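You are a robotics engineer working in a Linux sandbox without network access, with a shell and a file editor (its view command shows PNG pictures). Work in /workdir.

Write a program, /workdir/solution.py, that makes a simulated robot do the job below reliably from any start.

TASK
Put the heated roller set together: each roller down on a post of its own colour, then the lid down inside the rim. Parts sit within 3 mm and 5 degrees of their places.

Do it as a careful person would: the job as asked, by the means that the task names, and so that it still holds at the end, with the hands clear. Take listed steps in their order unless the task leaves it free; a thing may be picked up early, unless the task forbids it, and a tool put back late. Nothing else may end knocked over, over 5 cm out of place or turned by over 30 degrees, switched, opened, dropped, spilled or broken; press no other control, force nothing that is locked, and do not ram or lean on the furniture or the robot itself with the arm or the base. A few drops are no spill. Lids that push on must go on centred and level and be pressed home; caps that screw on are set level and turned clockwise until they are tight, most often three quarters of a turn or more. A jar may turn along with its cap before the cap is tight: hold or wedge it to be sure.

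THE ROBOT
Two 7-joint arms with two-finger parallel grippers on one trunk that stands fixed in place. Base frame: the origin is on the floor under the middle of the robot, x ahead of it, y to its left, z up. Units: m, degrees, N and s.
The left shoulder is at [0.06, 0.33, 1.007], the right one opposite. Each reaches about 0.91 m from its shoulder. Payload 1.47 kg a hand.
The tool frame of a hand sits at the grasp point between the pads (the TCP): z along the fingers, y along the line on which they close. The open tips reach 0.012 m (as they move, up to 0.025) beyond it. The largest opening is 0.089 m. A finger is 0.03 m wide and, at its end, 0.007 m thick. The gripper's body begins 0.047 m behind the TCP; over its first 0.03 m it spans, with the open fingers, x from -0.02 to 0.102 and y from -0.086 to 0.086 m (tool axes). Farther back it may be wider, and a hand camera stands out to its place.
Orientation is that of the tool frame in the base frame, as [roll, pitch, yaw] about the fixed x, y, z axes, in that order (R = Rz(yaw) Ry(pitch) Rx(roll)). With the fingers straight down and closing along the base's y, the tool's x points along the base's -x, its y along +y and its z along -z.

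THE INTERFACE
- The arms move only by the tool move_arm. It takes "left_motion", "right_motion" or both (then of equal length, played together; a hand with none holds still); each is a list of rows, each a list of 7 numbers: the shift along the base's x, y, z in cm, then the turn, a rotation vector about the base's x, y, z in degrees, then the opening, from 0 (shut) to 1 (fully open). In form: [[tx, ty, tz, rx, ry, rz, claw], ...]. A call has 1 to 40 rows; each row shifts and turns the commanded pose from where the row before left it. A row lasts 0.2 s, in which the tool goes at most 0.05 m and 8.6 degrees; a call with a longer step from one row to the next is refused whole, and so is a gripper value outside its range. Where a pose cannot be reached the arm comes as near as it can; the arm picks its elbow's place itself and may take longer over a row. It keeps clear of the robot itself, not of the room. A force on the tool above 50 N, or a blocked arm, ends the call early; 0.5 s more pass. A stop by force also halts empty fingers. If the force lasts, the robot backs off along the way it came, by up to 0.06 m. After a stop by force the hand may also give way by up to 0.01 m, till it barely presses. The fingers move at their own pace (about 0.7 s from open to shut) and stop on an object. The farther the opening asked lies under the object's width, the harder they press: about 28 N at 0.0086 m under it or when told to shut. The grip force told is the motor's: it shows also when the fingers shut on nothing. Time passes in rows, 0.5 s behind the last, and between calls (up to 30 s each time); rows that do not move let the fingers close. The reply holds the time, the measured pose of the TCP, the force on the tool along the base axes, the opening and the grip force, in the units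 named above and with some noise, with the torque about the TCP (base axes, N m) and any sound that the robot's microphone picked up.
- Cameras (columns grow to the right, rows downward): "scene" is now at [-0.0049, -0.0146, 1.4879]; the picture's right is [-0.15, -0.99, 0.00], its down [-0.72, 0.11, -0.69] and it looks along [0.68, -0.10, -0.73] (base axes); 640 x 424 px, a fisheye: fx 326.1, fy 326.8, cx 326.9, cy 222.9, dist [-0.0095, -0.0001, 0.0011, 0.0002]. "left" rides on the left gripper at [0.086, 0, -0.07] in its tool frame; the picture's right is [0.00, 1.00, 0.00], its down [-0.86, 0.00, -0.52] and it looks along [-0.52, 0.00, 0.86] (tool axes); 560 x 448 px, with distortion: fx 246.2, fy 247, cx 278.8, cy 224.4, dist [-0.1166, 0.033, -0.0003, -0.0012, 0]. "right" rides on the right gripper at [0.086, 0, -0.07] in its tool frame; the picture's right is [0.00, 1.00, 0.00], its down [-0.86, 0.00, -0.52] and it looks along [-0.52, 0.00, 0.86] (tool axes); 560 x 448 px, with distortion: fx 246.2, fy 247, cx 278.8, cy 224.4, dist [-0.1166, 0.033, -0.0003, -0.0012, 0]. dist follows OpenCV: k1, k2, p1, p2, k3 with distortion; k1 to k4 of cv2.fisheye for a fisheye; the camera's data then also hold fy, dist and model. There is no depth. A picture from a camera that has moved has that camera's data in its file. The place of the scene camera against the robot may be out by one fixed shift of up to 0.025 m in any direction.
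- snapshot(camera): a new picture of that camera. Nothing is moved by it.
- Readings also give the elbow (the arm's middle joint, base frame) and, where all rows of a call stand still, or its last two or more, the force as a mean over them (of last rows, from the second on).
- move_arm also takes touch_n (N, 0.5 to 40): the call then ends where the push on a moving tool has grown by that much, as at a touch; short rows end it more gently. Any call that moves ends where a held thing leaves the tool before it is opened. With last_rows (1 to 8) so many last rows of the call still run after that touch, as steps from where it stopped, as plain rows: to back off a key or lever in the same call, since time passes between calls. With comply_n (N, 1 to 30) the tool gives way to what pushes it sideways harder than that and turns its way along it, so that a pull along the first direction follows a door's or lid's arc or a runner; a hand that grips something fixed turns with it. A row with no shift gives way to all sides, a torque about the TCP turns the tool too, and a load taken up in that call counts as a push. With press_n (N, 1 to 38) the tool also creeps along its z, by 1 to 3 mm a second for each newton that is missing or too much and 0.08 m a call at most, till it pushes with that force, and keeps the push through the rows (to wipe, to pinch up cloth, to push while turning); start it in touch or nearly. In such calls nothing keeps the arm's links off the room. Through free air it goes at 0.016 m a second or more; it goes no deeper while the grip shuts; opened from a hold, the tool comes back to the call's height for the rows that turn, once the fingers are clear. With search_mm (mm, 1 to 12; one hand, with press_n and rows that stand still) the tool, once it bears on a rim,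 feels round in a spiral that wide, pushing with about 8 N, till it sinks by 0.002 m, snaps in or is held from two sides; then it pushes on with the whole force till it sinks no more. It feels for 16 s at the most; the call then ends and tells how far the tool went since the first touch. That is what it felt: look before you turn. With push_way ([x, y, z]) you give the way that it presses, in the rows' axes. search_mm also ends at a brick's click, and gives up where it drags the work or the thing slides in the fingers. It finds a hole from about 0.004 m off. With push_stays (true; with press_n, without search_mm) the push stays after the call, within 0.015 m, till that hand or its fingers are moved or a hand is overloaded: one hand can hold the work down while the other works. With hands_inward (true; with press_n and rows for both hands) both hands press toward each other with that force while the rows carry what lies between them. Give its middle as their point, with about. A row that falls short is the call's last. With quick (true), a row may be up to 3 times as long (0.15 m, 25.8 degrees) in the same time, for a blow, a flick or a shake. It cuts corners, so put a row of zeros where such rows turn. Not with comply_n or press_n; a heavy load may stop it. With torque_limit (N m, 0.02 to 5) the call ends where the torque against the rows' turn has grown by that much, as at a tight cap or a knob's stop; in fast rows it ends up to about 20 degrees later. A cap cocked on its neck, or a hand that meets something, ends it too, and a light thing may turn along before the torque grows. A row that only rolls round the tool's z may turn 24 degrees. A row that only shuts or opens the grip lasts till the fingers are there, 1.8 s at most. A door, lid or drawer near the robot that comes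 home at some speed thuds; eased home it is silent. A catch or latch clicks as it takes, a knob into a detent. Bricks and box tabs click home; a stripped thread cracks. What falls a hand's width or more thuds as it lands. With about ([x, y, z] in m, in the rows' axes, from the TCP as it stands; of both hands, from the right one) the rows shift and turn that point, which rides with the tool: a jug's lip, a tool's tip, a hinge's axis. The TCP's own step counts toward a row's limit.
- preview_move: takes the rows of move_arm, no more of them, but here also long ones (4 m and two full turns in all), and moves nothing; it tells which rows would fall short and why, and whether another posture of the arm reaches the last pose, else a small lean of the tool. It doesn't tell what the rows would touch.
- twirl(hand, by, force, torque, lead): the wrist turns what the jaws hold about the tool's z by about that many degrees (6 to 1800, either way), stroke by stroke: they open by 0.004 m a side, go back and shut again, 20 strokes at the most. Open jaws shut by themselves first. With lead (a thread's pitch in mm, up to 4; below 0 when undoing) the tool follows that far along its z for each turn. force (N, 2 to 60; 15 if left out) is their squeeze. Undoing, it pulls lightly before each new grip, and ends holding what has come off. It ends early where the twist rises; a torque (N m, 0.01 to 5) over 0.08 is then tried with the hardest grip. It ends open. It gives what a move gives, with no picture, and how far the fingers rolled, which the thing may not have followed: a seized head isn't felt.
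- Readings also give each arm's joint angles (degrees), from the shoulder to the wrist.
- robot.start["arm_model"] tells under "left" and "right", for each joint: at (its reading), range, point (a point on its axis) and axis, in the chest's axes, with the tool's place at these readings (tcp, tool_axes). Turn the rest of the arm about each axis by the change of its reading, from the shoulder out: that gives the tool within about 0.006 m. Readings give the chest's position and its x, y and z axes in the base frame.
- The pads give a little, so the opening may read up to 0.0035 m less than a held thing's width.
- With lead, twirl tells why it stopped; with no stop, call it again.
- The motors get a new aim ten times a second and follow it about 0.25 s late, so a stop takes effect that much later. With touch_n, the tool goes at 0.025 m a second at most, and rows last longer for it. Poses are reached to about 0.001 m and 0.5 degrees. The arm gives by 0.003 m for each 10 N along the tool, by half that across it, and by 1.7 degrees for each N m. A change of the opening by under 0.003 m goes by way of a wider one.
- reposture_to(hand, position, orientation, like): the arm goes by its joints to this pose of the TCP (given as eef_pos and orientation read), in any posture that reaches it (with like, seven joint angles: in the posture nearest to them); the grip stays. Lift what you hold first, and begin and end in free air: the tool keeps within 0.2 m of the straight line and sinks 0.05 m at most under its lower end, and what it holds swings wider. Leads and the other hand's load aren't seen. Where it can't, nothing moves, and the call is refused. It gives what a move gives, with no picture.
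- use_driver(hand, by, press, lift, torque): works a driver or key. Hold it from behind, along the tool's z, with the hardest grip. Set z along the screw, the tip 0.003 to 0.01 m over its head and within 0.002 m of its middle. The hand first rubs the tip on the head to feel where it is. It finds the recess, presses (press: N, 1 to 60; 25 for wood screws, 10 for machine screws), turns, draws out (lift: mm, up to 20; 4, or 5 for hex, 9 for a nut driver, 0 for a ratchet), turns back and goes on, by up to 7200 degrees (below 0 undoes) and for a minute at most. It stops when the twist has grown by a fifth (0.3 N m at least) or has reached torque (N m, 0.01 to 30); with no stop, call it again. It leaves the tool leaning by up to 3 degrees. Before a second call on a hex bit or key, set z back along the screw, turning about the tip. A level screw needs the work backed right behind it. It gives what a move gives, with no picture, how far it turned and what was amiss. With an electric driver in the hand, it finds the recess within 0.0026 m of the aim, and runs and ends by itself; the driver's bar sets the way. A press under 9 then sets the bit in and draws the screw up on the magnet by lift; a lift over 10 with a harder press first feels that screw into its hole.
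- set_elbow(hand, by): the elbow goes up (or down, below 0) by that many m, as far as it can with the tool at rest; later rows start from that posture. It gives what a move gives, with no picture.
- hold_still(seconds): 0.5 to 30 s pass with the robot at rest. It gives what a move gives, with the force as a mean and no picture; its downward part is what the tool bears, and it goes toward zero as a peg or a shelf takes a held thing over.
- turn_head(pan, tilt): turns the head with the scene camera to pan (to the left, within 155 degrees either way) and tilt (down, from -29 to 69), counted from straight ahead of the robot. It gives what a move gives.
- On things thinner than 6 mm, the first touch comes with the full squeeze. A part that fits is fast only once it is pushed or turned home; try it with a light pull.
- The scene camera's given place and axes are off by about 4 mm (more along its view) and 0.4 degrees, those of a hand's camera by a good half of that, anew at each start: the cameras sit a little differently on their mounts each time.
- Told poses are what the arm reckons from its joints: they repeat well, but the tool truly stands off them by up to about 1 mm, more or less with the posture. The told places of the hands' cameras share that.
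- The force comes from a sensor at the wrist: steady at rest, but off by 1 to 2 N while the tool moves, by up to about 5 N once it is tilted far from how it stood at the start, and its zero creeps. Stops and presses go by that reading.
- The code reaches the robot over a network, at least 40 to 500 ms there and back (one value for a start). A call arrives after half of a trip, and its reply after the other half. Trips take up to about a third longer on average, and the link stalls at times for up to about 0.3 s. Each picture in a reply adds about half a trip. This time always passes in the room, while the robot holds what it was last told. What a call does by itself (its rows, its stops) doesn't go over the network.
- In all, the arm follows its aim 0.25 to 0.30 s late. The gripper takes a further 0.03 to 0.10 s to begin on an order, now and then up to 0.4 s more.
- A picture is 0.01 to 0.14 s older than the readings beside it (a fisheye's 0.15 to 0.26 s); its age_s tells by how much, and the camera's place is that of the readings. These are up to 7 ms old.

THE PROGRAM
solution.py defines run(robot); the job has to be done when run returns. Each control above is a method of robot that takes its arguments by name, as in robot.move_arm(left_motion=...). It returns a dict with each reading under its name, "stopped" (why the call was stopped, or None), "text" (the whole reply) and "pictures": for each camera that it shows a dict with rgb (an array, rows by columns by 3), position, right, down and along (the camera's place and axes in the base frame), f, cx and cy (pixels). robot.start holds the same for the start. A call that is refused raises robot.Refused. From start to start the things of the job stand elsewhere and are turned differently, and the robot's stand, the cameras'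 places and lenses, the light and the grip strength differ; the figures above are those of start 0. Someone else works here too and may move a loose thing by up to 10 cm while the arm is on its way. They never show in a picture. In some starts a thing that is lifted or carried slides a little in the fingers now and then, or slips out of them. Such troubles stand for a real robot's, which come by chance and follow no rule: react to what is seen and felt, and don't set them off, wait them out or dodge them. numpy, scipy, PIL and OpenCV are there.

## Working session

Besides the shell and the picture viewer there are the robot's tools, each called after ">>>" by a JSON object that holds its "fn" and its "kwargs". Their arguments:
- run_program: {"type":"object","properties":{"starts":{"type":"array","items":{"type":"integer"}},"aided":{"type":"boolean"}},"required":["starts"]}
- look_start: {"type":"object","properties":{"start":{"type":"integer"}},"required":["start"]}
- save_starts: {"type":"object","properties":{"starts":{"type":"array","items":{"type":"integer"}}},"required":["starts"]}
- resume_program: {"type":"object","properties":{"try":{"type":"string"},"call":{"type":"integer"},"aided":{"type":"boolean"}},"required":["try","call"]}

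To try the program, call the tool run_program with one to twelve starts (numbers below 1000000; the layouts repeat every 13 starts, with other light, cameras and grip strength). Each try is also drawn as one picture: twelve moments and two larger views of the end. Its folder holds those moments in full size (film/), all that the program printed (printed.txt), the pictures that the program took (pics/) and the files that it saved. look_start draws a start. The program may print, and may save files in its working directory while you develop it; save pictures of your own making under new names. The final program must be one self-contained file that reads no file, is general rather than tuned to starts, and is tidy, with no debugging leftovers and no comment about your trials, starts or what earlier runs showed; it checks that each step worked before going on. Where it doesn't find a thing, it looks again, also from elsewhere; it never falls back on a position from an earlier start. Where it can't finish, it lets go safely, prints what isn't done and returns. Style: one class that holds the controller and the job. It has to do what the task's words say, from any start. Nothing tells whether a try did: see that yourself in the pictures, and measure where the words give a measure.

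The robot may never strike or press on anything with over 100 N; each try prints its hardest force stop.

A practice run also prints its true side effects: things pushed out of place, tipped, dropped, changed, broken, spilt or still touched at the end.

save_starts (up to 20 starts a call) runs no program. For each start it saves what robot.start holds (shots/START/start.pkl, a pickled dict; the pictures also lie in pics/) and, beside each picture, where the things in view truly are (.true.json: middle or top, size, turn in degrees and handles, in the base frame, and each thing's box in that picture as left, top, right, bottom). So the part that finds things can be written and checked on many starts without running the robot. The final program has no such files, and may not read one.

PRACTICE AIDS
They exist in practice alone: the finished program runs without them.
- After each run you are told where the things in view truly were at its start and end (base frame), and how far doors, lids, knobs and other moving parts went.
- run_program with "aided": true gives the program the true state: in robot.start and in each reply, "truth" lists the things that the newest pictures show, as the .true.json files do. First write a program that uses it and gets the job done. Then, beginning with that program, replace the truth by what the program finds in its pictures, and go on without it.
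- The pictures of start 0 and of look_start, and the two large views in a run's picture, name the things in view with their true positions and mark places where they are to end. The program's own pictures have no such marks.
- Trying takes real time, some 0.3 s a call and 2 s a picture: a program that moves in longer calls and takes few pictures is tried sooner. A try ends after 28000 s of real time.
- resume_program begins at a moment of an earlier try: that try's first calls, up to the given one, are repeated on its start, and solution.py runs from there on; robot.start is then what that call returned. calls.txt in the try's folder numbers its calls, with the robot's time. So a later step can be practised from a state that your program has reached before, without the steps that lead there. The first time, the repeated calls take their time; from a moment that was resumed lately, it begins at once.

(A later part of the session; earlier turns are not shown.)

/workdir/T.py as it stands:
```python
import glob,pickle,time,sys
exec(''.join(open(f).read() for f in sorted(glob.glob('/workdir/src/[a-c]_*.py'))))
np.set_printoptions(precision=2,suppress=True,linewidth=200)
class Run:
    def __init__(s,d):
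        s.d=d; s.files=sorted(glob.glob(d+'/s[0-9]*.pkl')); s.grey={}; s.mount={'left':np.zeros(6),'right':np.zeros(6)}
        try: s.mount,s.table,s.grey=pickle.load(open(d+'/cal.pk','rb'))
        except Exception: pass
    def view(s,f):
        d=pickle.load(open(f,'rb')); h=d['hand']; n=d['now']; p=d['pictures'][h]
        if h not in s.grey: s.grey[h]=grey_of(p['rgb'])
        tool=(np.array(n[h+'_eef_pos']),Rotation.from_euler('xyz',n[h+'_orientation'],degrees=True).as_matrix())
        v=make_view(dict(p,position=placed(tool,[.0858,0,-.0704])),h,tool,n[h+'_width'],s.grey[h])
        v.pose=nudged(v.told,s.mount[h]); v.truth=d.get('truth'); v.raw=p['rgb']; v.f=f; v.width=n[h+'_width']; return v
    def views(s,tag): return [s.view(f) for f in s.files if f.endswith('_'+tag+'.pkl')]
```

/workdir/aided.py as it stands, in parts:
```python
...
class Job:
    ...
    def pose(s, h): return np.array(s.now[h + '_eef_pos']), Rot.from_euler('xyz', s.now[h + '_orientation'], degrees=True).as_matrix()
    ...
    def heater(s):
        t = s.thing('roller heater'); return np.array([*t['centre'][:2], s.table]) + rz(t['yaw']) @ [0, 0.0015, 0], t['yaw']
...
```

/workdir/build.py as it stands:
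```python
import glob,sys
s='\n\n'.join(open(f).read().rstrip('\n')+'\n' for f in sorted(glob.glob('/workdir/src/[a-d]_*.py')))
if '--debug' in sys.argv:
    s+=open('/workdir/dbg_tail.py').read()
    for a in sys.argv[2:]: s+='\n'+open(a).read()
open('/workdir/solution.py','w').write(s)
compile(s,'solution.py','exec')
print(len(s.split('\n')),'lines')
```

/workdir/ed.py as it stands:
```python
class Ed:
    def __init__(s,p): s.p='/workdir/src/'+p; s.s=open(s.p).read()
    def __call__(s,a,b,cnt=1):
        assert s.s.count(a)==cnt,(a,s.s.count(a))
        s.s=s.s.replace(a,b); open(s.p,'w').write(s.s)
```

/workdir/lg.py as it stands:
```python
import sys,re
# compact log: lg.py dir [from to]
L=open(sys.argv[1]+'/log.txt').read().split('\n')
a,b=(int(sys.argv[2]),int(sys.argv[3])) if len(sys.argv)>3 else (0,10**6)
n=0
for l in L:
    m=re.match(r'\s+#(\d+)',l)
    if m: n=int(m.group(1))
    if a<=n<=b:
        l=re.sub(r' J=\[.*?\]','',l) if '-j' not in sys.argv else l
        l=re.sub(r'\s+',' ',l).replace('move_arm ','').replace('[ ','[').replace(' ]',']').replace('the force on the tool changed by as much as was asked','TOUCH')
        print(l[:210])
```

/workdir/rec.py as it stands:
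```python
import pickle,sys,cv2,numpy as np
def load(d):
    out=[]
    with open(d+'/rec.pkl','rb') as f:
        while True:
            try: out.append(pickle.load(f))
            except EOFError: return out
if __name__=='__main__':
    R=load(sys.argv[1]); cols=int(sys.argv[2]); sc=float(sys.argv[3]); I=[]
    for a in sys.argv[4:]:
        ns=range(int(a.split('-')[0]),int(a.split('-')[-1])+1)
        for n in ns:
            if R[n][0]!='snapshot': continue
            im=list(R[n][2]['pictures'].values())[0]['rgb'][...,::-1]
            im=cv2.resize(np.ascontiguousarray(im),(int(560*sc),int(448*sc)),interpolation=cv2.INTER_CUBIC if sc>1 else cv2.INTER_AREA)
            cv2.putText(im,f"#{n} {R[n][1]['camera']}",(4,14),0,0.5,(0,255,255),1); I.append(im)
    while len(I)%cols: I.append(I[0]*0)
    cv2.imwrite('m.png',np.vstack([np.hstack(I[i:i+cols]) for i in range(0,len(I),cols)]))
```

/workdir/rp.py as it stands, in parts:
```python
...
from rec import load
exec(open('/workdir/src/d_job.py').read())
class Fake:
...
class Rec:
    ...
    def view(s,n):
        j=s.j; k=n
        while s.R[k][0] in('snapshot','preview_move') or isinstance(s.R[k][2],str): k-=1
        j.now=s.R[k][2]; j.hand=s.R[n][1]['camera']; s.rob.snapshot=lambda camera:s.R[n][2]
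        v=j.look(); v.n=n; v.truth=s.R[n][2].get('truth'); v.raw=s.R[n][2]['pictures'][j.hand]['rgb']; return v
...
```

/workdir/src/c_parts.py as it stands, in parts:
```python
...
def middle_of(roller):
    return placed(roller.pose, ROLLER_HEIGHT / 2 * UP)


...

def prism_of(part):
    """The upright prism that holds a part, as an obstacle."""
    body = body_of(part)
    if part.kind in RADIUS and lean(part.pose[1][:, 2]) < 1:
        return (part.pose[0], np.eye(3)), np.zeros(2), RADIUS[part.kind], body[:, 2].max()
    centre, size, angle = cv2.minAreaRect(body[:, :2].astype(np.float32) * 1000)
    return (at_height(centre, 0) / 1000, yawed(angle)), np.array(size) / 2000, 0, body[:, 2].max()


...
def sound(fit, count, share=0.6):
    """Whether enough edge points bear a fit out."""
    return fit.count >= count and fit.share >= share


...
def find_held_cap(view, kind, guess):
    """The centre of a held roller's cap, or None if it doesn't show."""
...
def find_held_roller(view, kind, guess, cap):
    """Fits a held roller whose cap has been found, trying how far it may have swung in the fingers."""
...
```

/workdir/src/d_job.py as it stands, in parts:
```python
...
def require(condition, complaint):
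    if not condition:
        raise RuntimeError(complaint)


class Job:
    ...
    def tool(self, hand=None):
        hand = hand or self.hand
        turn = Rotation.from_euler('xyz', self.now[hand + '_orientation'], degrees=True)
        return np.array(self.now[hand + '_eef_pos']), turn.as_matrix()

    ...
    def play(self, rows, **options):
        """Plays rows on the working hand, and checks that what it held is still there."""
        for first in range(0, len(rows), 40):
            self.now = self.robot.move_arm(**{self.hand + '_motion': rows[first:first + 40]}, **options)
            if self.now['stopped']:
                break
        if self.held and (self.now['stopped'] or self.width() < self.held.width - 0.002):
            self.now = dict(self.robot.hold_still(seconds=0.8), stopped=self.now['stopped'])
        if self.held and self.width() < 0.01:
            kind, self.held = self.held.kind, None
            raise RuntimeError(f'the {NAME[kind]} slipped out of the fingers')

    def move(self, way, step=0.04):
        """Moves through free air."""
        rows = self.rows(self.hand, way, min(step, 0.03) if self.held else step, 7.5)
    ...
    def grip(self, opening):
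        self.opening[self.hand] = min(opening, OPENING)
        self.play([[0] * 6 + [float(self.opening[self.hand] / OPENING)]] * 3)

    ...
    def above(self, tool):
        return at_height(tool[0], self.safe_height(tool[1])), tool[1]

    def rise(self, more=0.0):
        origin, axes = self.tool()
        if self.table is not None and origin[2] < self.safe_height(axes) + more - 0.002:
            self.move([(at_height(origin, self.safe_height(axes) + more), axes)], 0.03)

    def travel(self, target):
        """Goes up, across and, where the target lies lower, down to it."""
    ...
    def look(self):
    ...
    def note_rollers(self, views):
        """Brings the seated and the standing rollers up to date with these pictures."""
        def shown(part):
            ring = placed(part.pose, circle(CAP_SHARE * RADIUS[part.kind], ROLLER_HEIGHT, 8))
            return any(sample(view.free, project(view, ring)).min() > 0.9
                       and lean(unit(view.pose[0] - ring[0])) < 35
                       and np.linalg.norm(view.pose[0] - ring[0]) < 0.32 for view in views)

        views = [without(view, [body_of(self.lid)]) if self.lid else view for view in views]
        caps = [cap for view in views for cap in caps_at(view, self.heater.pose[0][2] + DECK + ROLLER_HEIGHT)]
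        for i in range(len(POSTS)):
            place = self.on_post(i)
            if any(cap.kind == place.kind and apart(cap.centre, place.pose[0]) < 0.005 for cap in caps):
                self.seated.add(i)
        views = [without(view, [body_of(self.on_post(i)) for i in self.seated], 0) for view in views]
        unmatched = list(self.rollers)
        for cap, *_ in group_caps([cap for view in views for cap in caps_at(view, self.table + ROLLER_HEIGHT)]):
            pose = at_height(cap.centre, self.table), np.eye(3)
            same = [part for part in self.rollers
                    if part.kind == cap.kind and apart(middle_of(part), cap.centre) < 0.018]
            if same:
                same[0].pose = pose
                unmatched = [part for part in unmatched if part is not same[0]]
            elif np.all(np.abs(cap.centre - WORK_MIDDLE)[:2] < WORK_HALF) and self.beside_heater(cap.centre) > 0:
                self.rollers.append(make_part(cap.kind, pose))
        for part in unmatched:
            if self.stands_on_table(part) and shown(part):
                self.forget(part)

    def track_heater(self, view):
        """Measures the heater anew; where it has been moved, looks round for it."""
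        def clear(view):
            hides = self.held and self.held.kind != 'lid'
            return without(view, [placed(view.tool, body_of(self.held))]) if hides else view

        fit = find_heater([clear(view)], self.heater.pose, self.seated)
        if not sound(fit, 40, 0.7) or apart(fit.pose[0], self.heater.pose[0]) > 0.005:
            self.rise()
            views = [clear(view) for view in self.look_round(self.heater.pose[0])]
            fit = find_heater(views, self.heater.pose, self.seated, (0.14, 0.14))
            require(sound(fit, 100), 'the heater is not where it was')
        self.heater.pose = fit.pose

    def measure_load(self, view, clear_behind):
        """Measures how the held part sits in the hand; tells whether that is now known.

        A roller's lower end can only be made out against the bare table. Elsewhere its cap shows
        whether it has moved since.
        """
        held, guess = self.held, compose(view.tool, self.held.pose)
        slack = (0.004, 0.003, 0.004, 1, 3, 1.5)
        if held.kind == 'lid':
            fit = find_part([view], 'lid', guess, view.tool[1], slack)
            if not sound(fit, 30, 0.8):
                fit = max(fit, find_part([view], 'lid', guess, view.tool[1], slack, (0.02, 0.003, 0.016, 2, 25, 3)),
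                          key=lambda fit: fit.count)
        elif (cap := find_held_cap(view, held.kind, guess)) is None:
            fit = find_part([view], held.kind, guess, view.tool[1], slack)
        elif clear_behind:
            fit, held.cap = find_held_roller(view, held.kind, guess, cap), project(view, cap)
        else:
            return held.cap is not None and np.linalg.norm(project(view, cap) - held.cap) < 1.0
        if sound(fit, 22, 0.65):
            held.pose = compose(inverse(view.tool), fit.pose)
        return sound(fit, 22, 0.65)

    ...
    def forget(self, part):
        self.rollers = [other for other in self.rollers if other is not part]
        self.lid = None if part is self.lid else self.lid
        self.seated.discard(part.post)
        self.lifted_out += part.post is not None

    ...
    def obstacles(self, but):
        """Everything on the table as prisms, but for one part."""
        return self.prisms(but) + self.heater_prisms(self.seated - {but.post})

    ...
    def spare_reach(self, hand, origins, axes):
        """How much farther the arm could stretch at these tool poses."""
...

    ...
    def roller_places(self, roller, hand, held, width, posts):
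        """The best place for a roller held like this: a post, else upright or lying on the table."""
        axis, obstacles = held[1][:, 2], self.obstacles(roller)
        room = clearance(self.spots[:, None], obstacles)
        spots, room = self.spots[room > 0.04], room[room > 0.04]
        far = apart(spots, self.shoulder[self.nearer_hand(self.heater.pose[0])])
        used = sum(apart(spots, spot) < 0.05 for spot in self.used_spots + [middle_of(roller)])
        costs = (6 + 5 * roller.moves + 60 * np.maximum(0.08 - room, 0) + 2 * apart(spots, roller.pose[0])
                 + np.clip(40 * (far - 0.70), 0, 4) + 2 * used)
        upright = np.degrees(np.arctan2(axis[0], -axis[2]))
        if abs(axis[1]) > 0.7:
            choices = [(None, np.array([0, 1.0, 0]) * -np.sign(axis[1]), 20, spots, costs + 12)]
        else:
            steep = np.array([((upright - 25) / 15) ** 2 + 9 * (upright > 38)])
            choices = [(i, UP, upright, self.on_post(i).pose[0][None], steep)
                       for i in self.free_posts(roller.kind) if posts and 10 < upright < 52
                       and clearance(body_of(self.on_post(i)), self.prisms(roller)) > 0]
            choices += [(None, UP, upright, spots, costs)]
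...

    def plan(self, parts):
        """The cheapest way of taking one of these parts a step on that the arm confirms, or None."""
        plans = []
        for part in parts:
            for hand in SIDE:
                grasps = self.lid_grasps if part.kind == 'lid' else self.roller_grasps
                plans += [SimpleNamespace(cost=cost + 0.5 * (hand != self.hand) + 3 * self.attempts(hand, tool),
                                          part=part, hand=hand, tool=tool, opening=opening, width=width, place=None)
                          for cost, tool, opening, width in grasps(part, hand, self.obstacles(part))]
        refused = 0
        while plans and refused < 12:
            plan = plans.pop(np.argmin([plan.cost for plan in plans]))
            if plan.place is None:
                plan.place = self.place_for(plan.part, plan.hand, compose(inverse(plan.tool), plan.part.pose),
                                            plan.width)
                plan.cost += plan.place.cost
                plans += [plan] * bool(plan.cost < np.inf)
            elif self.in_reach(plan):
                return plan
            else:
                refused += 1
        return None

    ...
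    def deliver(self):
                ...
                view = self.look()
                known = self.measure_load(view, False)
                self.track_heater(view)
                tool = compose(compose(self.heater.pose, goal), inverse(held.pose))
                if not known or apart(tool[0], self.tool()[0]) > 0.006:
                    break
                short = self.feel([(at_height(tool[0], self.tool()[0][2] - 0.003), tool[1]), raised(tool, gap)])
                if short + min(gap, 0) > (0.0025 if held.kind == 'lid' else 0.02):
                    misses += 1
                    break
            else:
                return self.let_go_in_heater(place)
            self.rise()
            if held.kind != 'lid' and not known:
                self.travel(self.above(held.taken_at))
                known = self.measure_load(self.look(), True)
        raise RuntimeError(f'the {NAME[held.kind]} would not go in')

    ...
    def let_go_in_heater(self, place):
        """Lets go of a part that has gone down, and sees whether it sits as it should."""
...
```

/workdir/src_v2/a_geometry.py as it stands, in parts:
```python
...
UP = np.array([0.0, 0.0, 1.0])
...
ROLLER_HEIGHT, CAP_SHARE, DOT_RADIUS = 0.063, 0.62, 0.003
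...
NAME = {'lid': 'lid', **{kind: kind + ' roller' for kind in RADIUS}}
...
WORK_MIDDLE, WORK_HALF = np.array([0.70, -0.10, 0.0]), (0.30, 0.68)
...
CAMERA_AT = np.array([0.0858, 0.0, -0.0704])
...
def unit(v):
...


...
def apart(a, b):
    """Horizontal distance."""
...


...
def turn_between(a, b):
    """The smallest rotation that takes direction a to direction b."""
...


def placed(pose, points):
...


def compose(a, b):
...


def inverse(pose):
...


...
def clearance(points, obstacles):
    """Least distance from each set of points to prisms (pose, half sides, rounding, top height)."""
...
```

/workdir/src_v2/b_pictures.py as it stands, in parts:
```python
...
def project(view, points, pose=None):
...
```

View /workdir/m.png

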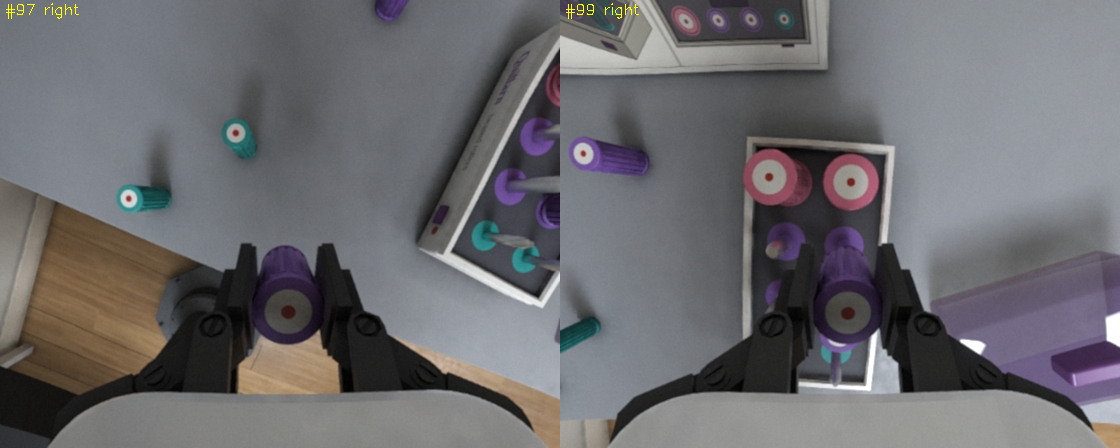

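```bash
cd /workdir && cat > t18.py <<'E'
from rp import *
def vec(s): return np.array(s.split(),float)
for d in sys.argv[1:]:
    L=open(d+'/log.txt').read().split('\n'); r=None; n=0; kind=None
    for i,l in enumerate(L):
        m=re.match(r'\s+#(\d+)',l)
        if m: n=int(m.group(1))
        if l.startswith('plan') and 'None' not in l[:22]: kind=l.split()[2]
        if l.startswith('measure_load') and 'clear=False' in l and kind!='lid' and (' False clear' in l or 'ALL' in os.environ if (os:=__import__('os')) else 0):
            r=r or Rec(d); v=r.view(n)
            o=vec(re.search(r'held=\[(.*?)\]',l).group(1)); ax=unit(vec(re.search(r'ax\[(.*?)\]',l).group(1))); cap=re.search(r'cap=\[(.*?)\]',l)
            guess=compose(v.tool,(o,turn_between(UP,ax))); c=find_held_cap(v,kind,guess)
            nxt=next((x for x in L[i+1:] if x.startswith('measure_load') and 'clear=True' in x or 'RAISED' in x),'')
            s=''
            if 'held=' in nxt: s=f"then {(vec(re.search(r'held=\[(.*?)\]',nxt).group(1))-o)*1000} dang {np.degrees(np.linalg.norm(unit(vec(re.search(r'ax\[(.*?)\]',nxt).group(1)))-ax)):.1f}"
            if c is None: print(d[5:],n,kind,'no cap',s); continue
            f=find_held_roller(v,kind,guess,c); p=compose(inverse(v.tool),f.pose)
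            print(d[5:],n,kind,'px',project(v,c)-vec(cap.group(1)) if cap else None,'cap mm',(c-placed(guess,ROLLER_HEIGHT*UP))@v.tool[1]*1000,'| fit here',f.count,round(f.share,2),(p[0]-o)*1000,round(np.degrees(np.linalg.norm(p[1][:,2]-ax)),1),'|',s)
E
python t18.py runs/009_* runs/012_* runs/013_* runs/014_* 2>&1 | sed 's/  */ /g'; grep -c "clear=False" runs/014_*/log.txt | tr '\n' ' '
```

```text
009_start12 158 small px [-0.09 1.44] cap mm [-1.62 -0.64 1.15] | fit here 39 0.85 [ 4.4 -0.62 3.37] 5.8 | then [-2. 0.8 1.2] dang 0.1
014_start23 99 medium px [-0.27 1.12] cap mm [-3.23 -0.41 1.66] | fit here 38 0.76 [-2.32 -0.71 1.97] 0.9 | 
014_start29 193 small px [0.07 1.14] cap mm [-0.43 -0.37 0.25] | fit here 34 0.79 [ 0.07 -0.32 0.27] 0.3 | then [-0.4 -0.3 0.2] dang 0.2
014_start30 159 small px [-0. 1.26] cap mm [-1.66 -0.05 1.35] | fit here 37 0.8 [-0.65 -0.05 1.62] 0.9 | then [-1.4 -0. 1.5] dang 0.7
runs/014_start20/log.txt:12 runs/014_start21/log.txt:10 runs/014_start22/log.txt:10 runs/014_start23/log.txt:8 runs/014_start24/log.txt:10 runs/014_start25/log.txt:10 runs/014_start26/log.txt:10 runs/014_start27/log.txt:10 runs/014_start28/log.txt:10 runs/014_start29/log.txt:11 runs/014_start30/log.txt:11 runs/014_start31/log.txt:10 
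```

```bash
cd /workdir && python - <<'E'
from ed import Ed
rep=Ed('d_job.py')
rep("""            kind, self.held = self.held.kind, None
            raise RuntimeError(f'the {NAME[kind]} slipped out of the fingers')
""","""            lost, self.held = self.held, None
            self.grip(lost.width)
            raise RuntimeError(f'the {NAME[lost.kind]} slipped out of the fingers')
""")
rep("np.linalg.norm(project(view, cap) - held.cap) < 1.0","np.linalg.norm(project(view, cap) - held.cap) < 2.5")
rep("""        self.forget(part)
        self.rise()
        return True
""","""        self.forget(part)
        return True
""")
rep("""\"\"\"Looks at the part from close by, grips it and lifts it. False if that needs a new plan.\"\"\"""","""\"\"\"Looks at the part from close by and grips it. False if that needs a new plan.\"\"\"""")
rep("""        held = self.held
        known = self.measure_load(self.look(), True)
        misses = 0
        for _ in range(8):
            require(known""","""        held, known, misses = self.held, False, 0
        for _ in range(8):
            if not known:
                self.travel(self.above(self.tool()) if held.kind == 'lid' else self.viewpoint())
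                known = self.measure_load(self.look(), True)
            require(known""")
rep("""                    misses += 1
                    break
            else:
                return self.let_go_in_heater(place)
            self.rise()
            if held.kind != 'lid' and not known:
                self.travel(self.above(held.taken_at))
                known = self.measure_load(self.look(), True)
""","""                    known, misses = False, misses + 1
                    break
            else:
                return self.let_go_in_heater(place)
""")
rep("""                 + np.clip(40 * (far - 0.70), 0, 4) + 2 * used)
""","""                 + np.clip(40 * (far - 0.70), 0, 4) + 2 * used + 20 * outlying(spots))
""")
rep("""    def plan(self, parts):
""","""    def viewpoint(self):
        \"\"\"A tool pose near by, and clear of the table's edges, where a held roller shows against the bare table.\"\"\"
        origin, axes = tool = self.above(self.tool())
        eye, middle = placed(tool, [CAMERA_AT, middle_of(self.held)])
        behind = eye + (middle - eye) * (eye[2] - self.table) / (eye[2] - middle[2])
        origins = np.vstack([origin, self.spots + (origin[2] - self.table) * UP])
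        room = clearance((origins + behind - origin)[:, None], self.obstacles(self.held.part))
        costs = (apart(origins, origin) + 0.5 * apart(origins, self.heater.pose[0]) + 3 * outlying(origins)
                 + 3 * np.maximum(0.045 - room, 0) + 30 * np.maximum(0.015 - self.spare_reach(self.hand, origins, axes), 0))
        return origins[costs.argmin()], axes

    def plan(self, parts):
""")
rep=Ed('c_parts.py')
rep("""def prism_of(part):""","""def outlying(points):
    \"\"\"How far points lie outside the middle of the table, towards its front or back edge.\"\"\"
    return np.maximum(np.abs(points[:, 0] - WORK_MIDDLE[0]) - 0.06, 0)


def prism_of(part):""")
E
python build.py --debug; grep -n "is not where\|RAISED\|find_heater" runs/013_start0/log.txt | sed 's/  */ /g' | cut -c1-150 | tail -32 | head -24
```

```text
1539 lines
20: find_heater n=8 count=1224 share=0.98 [ 0.7165 -0.2232 0.74 ] ax[ 0. -0. 1.] yaw-78.2
47: find_heater n=1 count=123 share=0.87 [ 0.7165 -0.2232 0.7399] ax[ 0. -0. 1.] yaw-78.2
74: find_heater n=1 count=193 share=1.00 [ 0.7163 -0.2237 0.7403] ax[0.001 0. 1. ] yaw-78.2
102: find_heater n=1 count=101 share=0.81 [ 0.7166 -0.2231 0.7399] ax[0.001 0. 1. ] yaw-78.2
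130: find_heater n=1 count=185 share=1.00 [ 0.7168 -0.2232 0.7399] ax[0.003 0.001 1. ] yaw-78.2
158: find_heater n=1 count=182 share=0.99 [ 0.7162 -0.2234 0.7398] ax[0.004 0.001 1. ] yaw-78.2
186: find_heater n=1 count=112 share=0.87 [ 0.7165 -0.2235 0.74 ] ax[0.004 0.001 1. ] yaw-78.2
215: find_heater n=1 count=208 share=1.00 [ 0.7161 -0.2233 0.7399] ax[0.004 0.001 1. ] yaw-78.2
273: find_heater n=1 count=120 share=0.85 [ 0.7163 -0.2235 0.7403] ax[0.004 0.001 1. ] yaw-78.1
290: find_heater n=1 count=233 share=0.99 [ 0.7165 -0.2231 0.7398] ax[ 0.005 -0. 1. ] yaw-78.1
324: find_heater n=8 count=1180 share=0.97 [ 0.7164 -0.2232 0.7403] ax[ 0.003 -0. 1. ] yaw-78.1
362: find_heater n=8 count=1176 share=0.96 [ 0.7163 -0.2233 0.7402] ax[ 0.004 -0.001 1. ] yaw-78.1
380: find_heater n=14 count=1572 share=0.96 [ 0.7163 -0.2232 0.7401] ax[ 0.005 -0.001 1. ] yaw-78.1
417: find_heater n=8 count=1151 share=0.95 [ 0.7163 -0.2231 0.7401] ax[ 0.003 -0.001 1. ] yaw-78.2
440: find_heater n=1 count=162 share=0.81 [ 0.7166 -0.2232 0.7401] ax[ 0.002 -0.001 1. ] yaw-78.1
447: find_heater n=1 count=145 share=0.67 [ 0.7169 -0.2234 0.7404] ax[ 0.002 -0.003 1. ] yaw-78.1
455: find_heater n=3 count=111 share=0.16 [ 0.7466 -0.2239 0.7403] ax[ 0.002 -0.002 1. ] yaw-86.8
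456:track_heater RAISED RuntimeError('the heater is not where it was')
457:deliver RAISED RuntimeError('the heater is not where it was')
483: find_heater n=8 count=1143 share=0.93 [ 0.7165 -0.2231 0.7402] ax[ 0.002 -0. 1. ] yaw-78.2
501: find_heater n=14 count=1526 share=0.92 [ 0.7165 -0.2231 0.74 ] ax[ 0.003 -0.001 1. ] yaw-78.2
524: find_heater n=1 count=197 share=0.91 [ 0.7168 -0.2235 0.7401] ax[ 0.003 -0.002 1. ] yaw-78.2
532: find_heater n=1 count=143 share=0.71 [ 0.7169 -0.2235 0.7403] ax[ 0.002 -0.003 1. ] yaw-78.2
541: find_heater n=1 count=139 share=0.77 [ 0.717 -0.2231 0.7403] ax[ 0.001 -0.004 1. ] yaw-78.2
```

>>> {"fn": "run_program", "kwargs": {"starts": [23,29]}}

```text
start 23: the program ran to its end; ended at 402 s after 203 calls; force stops 0; side effects: none; picture: runs/015_start23/film.png
truly, at the start (base frame, m): roller heater middle [0.712, -0.32, 0.785], turned 176.0 degrees; large roller middle [0.714, 0.082, 0.771], turned -164.0 degrees; large roller middle [0.619, -0.129, 0.771], turned -70.0 degrees; medium roller middle [0.826, -0.11, 0.771], turned 81.0 degrees; medium roller middle [0.723, -0.084, 0.771], turned -40.0 degrees; medium roller middle [0.543, -0.099, 0.771], turned -85.0 degrees; medium roller middle [0.897, 0.124, 0.771], turned 27.0 degrees; small roller middle [0.62, -0.024, 0.771], turned 146.0 degrees; small roller middle [0.533, 0.045, 0.771], turned -86.0 degrees; heater lid middle [0.636, -0.58, 0.789], turned 105.0 degrees
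truly, at the end (base frame, m): roller heater middle [0.712, -0.32, 0.785], turned 176.0 degrees; large roller middle [0.795, -0.356, 0.813], turned 166.0 degrees; large roller middle [0.798, -0.3, 0.813], turned -32.0 degrees; medium roller middle [0.742, -0.296, 0.813], turned 59.0 degrees; medium roller middle [0.683, -0.348, 0.813], turned -68.0 degrees; medium roller middle [0.738, -0.352, 0.813], turned -107.0 degrees; medium roller middle [0.687, -0.292, 0.813], turned -23.0 degrees; small roller middle [0.631, -0.288, 0.813], turned 123.0 degrees; small roller middle [0.627, -0.344, 0.813], turned -135.0 degrees; heater lid middle [0.712, -0.323, 0.831], turned 176.0 degrees
Looking again, because the lid is not where it was
The set is put together.

start 29: the program ran to its end; ended at 343 s after 159 calls; force stops 0; side effects: none; picture: runs/015_start29/film.png
truly, at the start (base frame, m): roller heater middle [0.715, -0.361, 0.785], turned 163.0 degrees; large roller middle [0.563, 0.072, 0.771], turned 155.0 degrees; large roller middle [0.791, -0.042, 0.771], turned 74.0 degrees; medium roller middle [0.527, -0.309, 0.771], turned 150.0 degrees; medium roller middle [0.675, -0.213, 0.771], turned 10.0 degrees; medium roller middle [0.635, -0.02, 0.771], turned -3.0 degrees; medium roller middle [0.538, -0.073, 0.771], turned 175.0 degrees; small roller middle [0.675, 0.068, 0.771], turned 90.0 degrees; small roller middle [0.558, -0.177, 0.771], turned -101.0 degrees; heater lid middle [0.663, -0.628, 0.789], turned 41.0 degrees
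truly, at the end (base frame, m): roller heater middle [0.715, -0.361, 0.785], turned 163.0 degrees; large roller middle [0.787, -0.415, 0.813], turned 110.0 degrees; large roller middle [0.803, -0.361, 0.813], turned 100.0 degrees; medium roller middle [0.75, -0.345, 0.813], turned 136.0 degrees; medium roller middle [0.68, -0.382, 0.813], turned -12.0 degrees; medium roller middle [0.697, -0.328, 0.813], turned -34.0 degrees; medium roller middle [0.734, -0.398, 0.813], turned 138.0 degrees; small roller middle [0.627, -0.365, 0.813], turned 60.0 degrees; small roller middle [0.643, -0.311, 0.813], turned -116.0 degrees; heater lid middle [0.715, -0.363, 0.831], turned -17.0 degrees
The set is put together.
```

```bash
cd /workdir && for d in 015_start23 014_start27; do grep -n "lid" runs/$d/log.txt | sed 's/  */ /g' | cut -c1-200 | grep -v "let_go_in_heater\|take_stock" | head -8; done; python lg.py runs/015_start29 19 36 | cut -c1-170
```

```text
21: find_part lid n=8 count=115 share=0.92 [ 0.6368 -0.5804 0.7402] ax[-0. -0. 1.] yaw-74.6
286:plan [0.1s] lid [ 0.6368 -0.5804 0.7402] ax[-0. -0. 1.] yaw-74.6 right cost=0.8 grasp=[ 0.6368 -0.5804 0.8497] [-74.6 20. 0. ] open=0.046 post=None place=[ 0.7128 -0.3219 0.8921] [-3.8 19.9 -0.2]
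289: find_part lid n=1 count=0 share=0.00 [ 0.6368 -0.5804 0.7402] ax[-0. -0. 1.] yaw-74.6
290:pick RAISED RuntimeError('the lid is not where it was')
311: find_part lid n=8 count=82 share=0.78 [ 0.5845 -0.5215 0.7403] ax[ 0. -0. 1.] yaw105.8
312: find_part lid n=8 count=56 share=0.44 [ 0.5508 -0.5239 0.7649] ax[0.719 0.059 0.692] yaw105.5
325:plan [0.1s] lid [ 0.5845 -0.5215 0.7403] ax[ 0. -0. 1.] yaw105.8 right cost=0.9 grasp=[ 0.5845 -0.5215 0.8498] [-74.2 20. -0. ] open=0.046 post=None place=[ 0.7129 -0.322 0.8921] [-3.9 20. -0.1]
328: find_part lid n=1 count=46 share=0.98 [ 0.5856 -0.5211 0.7406] ax[ 0. -0. 1.] yaw105.6
21: find_part lid n=8 count=156 share=0.96 [ 0.6507 -0.4881 0.7407] ax[ 0. -0. 1.] yaw-9.3
261:plan [0.1s] lid [ 0.6507 -0.4881 0.7407] ax[ 0. -0. 1.] yaw-9.3 right cost=2.1 grasp=[ 0.6507 -0.4881 0.8502] [-9.3 20. -0. ] open=0.046 post=None place=[ 0.7087 -0.1955 0.892 ] [96.9 20.1 0.1]
264: find_part lid n=1 count=1 share=0.02 [ 0.6524 -0.4884 0.7406] ax[ 0. -0. 1.] yaw-10.3
265:pick RAISED RuntimeError('the lid is not where it was')
286: find_part lid n=8 count=178 share=0.97 [ 0.5898 -0.4116 0.7404] ax[0. 0. 1.] yaw-10.1
299:plan [0.1s] lid [ 0.5898 -0.4116 0.7404] ax[0. 0. 1.] yaw-10.1 right cost=2.1 grasp=[ 0.5898 -0.4116 0.8499] [-10.1 20. -0. ] open=0.046 post=None place=[ 0.7088 -0.1955 0.8919] [96.8 19.9 0.1]
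302: find_part lid n=1 count=48 share=1.00 [ 0.5903 -0.4118 0.7408] ax[0. 0. 1.] yaw-10.1
309: find_part lid n=1 count=45 share=0.98 [ 0.5903 -0.4116 0.858 ] ax[ 0.002 -0. 1. ] yaw-10.0
 #19 snap 8 right
 find_heater n=8 count=731 share=1.00 [0.7159 -0.3635 0.7404] ax[-0.001 0.001 1.] yaw162.7
 find_part lid n=8 count=102 share=0.91 [0.6643 -0.6282 0.7403] ax[0. 0. 1.] yaw41.5
take_stock [5.8s] True table=0.7404714395468248 seated=[] heater=[0.7159 -0.3635 0.7404] ax[-0.001 0.001 1.] yaw162.7 lid=[0.6643 -0.6282 0.7403] ax[0. 0. 1.] yaw41.5
 large [0.5641 0.0725 0.7405] ax[0. 0. 1.] yaw0.0
 medium [0.6354 -0.0193 0.7405] ax[0. 0. 1.] yaw0.0
 small [0.676 0.0681 0.7405] ax[0. 0. 1.] yaw0.0
 medium [0.6764 -0.2133 0.7405] ax[0. 0. 1.] yaw0.0
 small [0.5593 -0.1776 0.7405] ax[0. 0. 1.] yaw0.0
 large [0.7919 -0.0416 0.7405] ax[0. 0. 1.] yaw0.0
 medium [0.5386 -0.0733 0.7405] ax[0. 0. 1.] yaw0.0
 medium [0.5287 -0.3087 0.7405] ax[0. 0. 1.] yaw0.0
plan [0.0s] None
 #20 preview 'every row is in reach'
plan [1.1s] large [0.5641 0.0725 0.7405] ax[0. 0. 1.] yaw0.0 right cost=0.0 grasp=[0.5641 0.0725 0.7965] [37.5 25. -0.] open=0.062 post=1 place=[0.7877 -0.4152 0.8385] [-
 #21 t=52.3 right rows=8 -> [0.5644 0.0715 0.8828] [37.5 25.1 0.2] w=0.0621 F=[0.4, -0.2, 0.4] 
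 #22 snap 9 right
 #23 t=57.7 right rows=19 touch -> [0.5645 0.0725 0.7956] [37.5 25.1 0.2] w=0.0621 F=[0.0, -0.3, 0.2] 
feel [0.0s] short=-0.9mm
 #24 t=59.6 right rows=3 -> [0.5644 0.0724 0.7958] [37.5 25.1 0.2] w=0.0380 F=[0.1, -0.1, 0.3] 
pick [0.1s] True part=[0.5639 0.0723 0.7405] ax[0. 0. 1.] yaw0.0 held=[-0.0238 -0.0001 0.0499] ax[0.424 -0.003 -0.906] yaw40.3
 #25 t=62.2 right rows=8 -> [0.6431 0.0565 0.9129] [37.5 25.1 0.2] w=0.0380 F=[0.3, -0.3, -0.3] 
 #26 snap 10 right
 find_held_roller large n=1 count=50 share=0.89 [0.6425 0.0562 0.8584] ax[0. -0.001 1.] yaw-0.0
measure_load [0.1s] True clear=True held=[-0.0237 0. 0.049] ax[0.424 -0.002 -0.906] yaw40.3 cap=[277.7584 325.309]
 #27 t=67.4 right rows=18 -> [0.7869 -0.4155 0.9129] [-7.7 25.1 0.2] w=0.0380 F=[-0.2, -0.2, -0.2] 
 #28 snap 11 right
measure_load [0.0s] True clear=False held=[-0.0237 0. 0.049] ax[0.424 -0.002 -0.906] yaw40.3 cap=[277.7584 325.309]
 find_heater n=1 count=46 share=0.79 [0.7156 -0.3642 0.7408] ax[-0.001 0.001 1.] yaw162.8
track_heater [0.0s] [0.7156 -0.3642 0.7408] ax[-0.001 0.001 1.] yaw162.8
 #29 t=72.7 right rows=17 touch -> [0.7881 -0.4157 0.8379] [-7.7 25.1 0.2] w=0.0380 F=[-0.6, -0.3, 0.5] stopped in row 17 (right hand): TOUCH; the commanded pose now lies
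 #30 t=74.3 hold_still right rows=0 -> [0.7882 -0.4157 0.8379] [-7.7 25. 0.2] w=0.0380 F=[-3.0, 0.1, 1.1] 
feel [0.0s] short=3.5mm
 #31 t=76.1 right rows=3 -> [0.789 -0.4159 0.8376] [-7.7 25. 0.2] w=0.0441 F=[0.1, -0.4, 0.2] 
 #32 t=77.9 right rows=4 -> [0.7881 -0.4161 0.9131] [-7.7 25. 0.2] w=0.0441 F=[0.0, -0.1, -0.1] 
 #33 t=79.8 right rows=3 -> [0.7884 -0.4156 0.9126] [-7.2 25. 0.2] w=0.0884 F=[0.2, -0.2, 0.2] 
 #34 snap 12 right
let_go_in_heater [0.1s] seated=[1] lid_on=False lid=[0.6643 -0.6282 0.7403] ax[0. 0. 1.] yaw41.5
deliver [0.3s] None
plan [0.0s] None
 #35 preview 'every row is in reach'
plan [0.7s] large [0.7919 -0.0416 0.7405] ax[0. 0. 1.] yaw0.0 right cost=1.3 grasp=[0.7919 -0.0416 0.7965] [22.5 30. -0.] open=0.062 post=0 place=[0.8041 -0.3624 0.8389] 
 #36 t=85.8 right rows=12 -> [0.7928 -0.0416 0.8821] [22.3 30. -0.2] w=0.0615 F=[0.2, 0.0, 0.0] 
```

```bash
cd /workdir && python - <<'E'
from ed import Ed
rep=Ed('d_job.py')
rep("if not sound(fit, 40, 0.7) or apart(fit.pose[0], self.heater.pose[0]) > 0.005:","if not sound(fit, 35, 0.6) or apart(fit.pose[0], self.heater.pose[0]) > 0.005:")
E
python build.py --debug
```

```text
1539 lines
```

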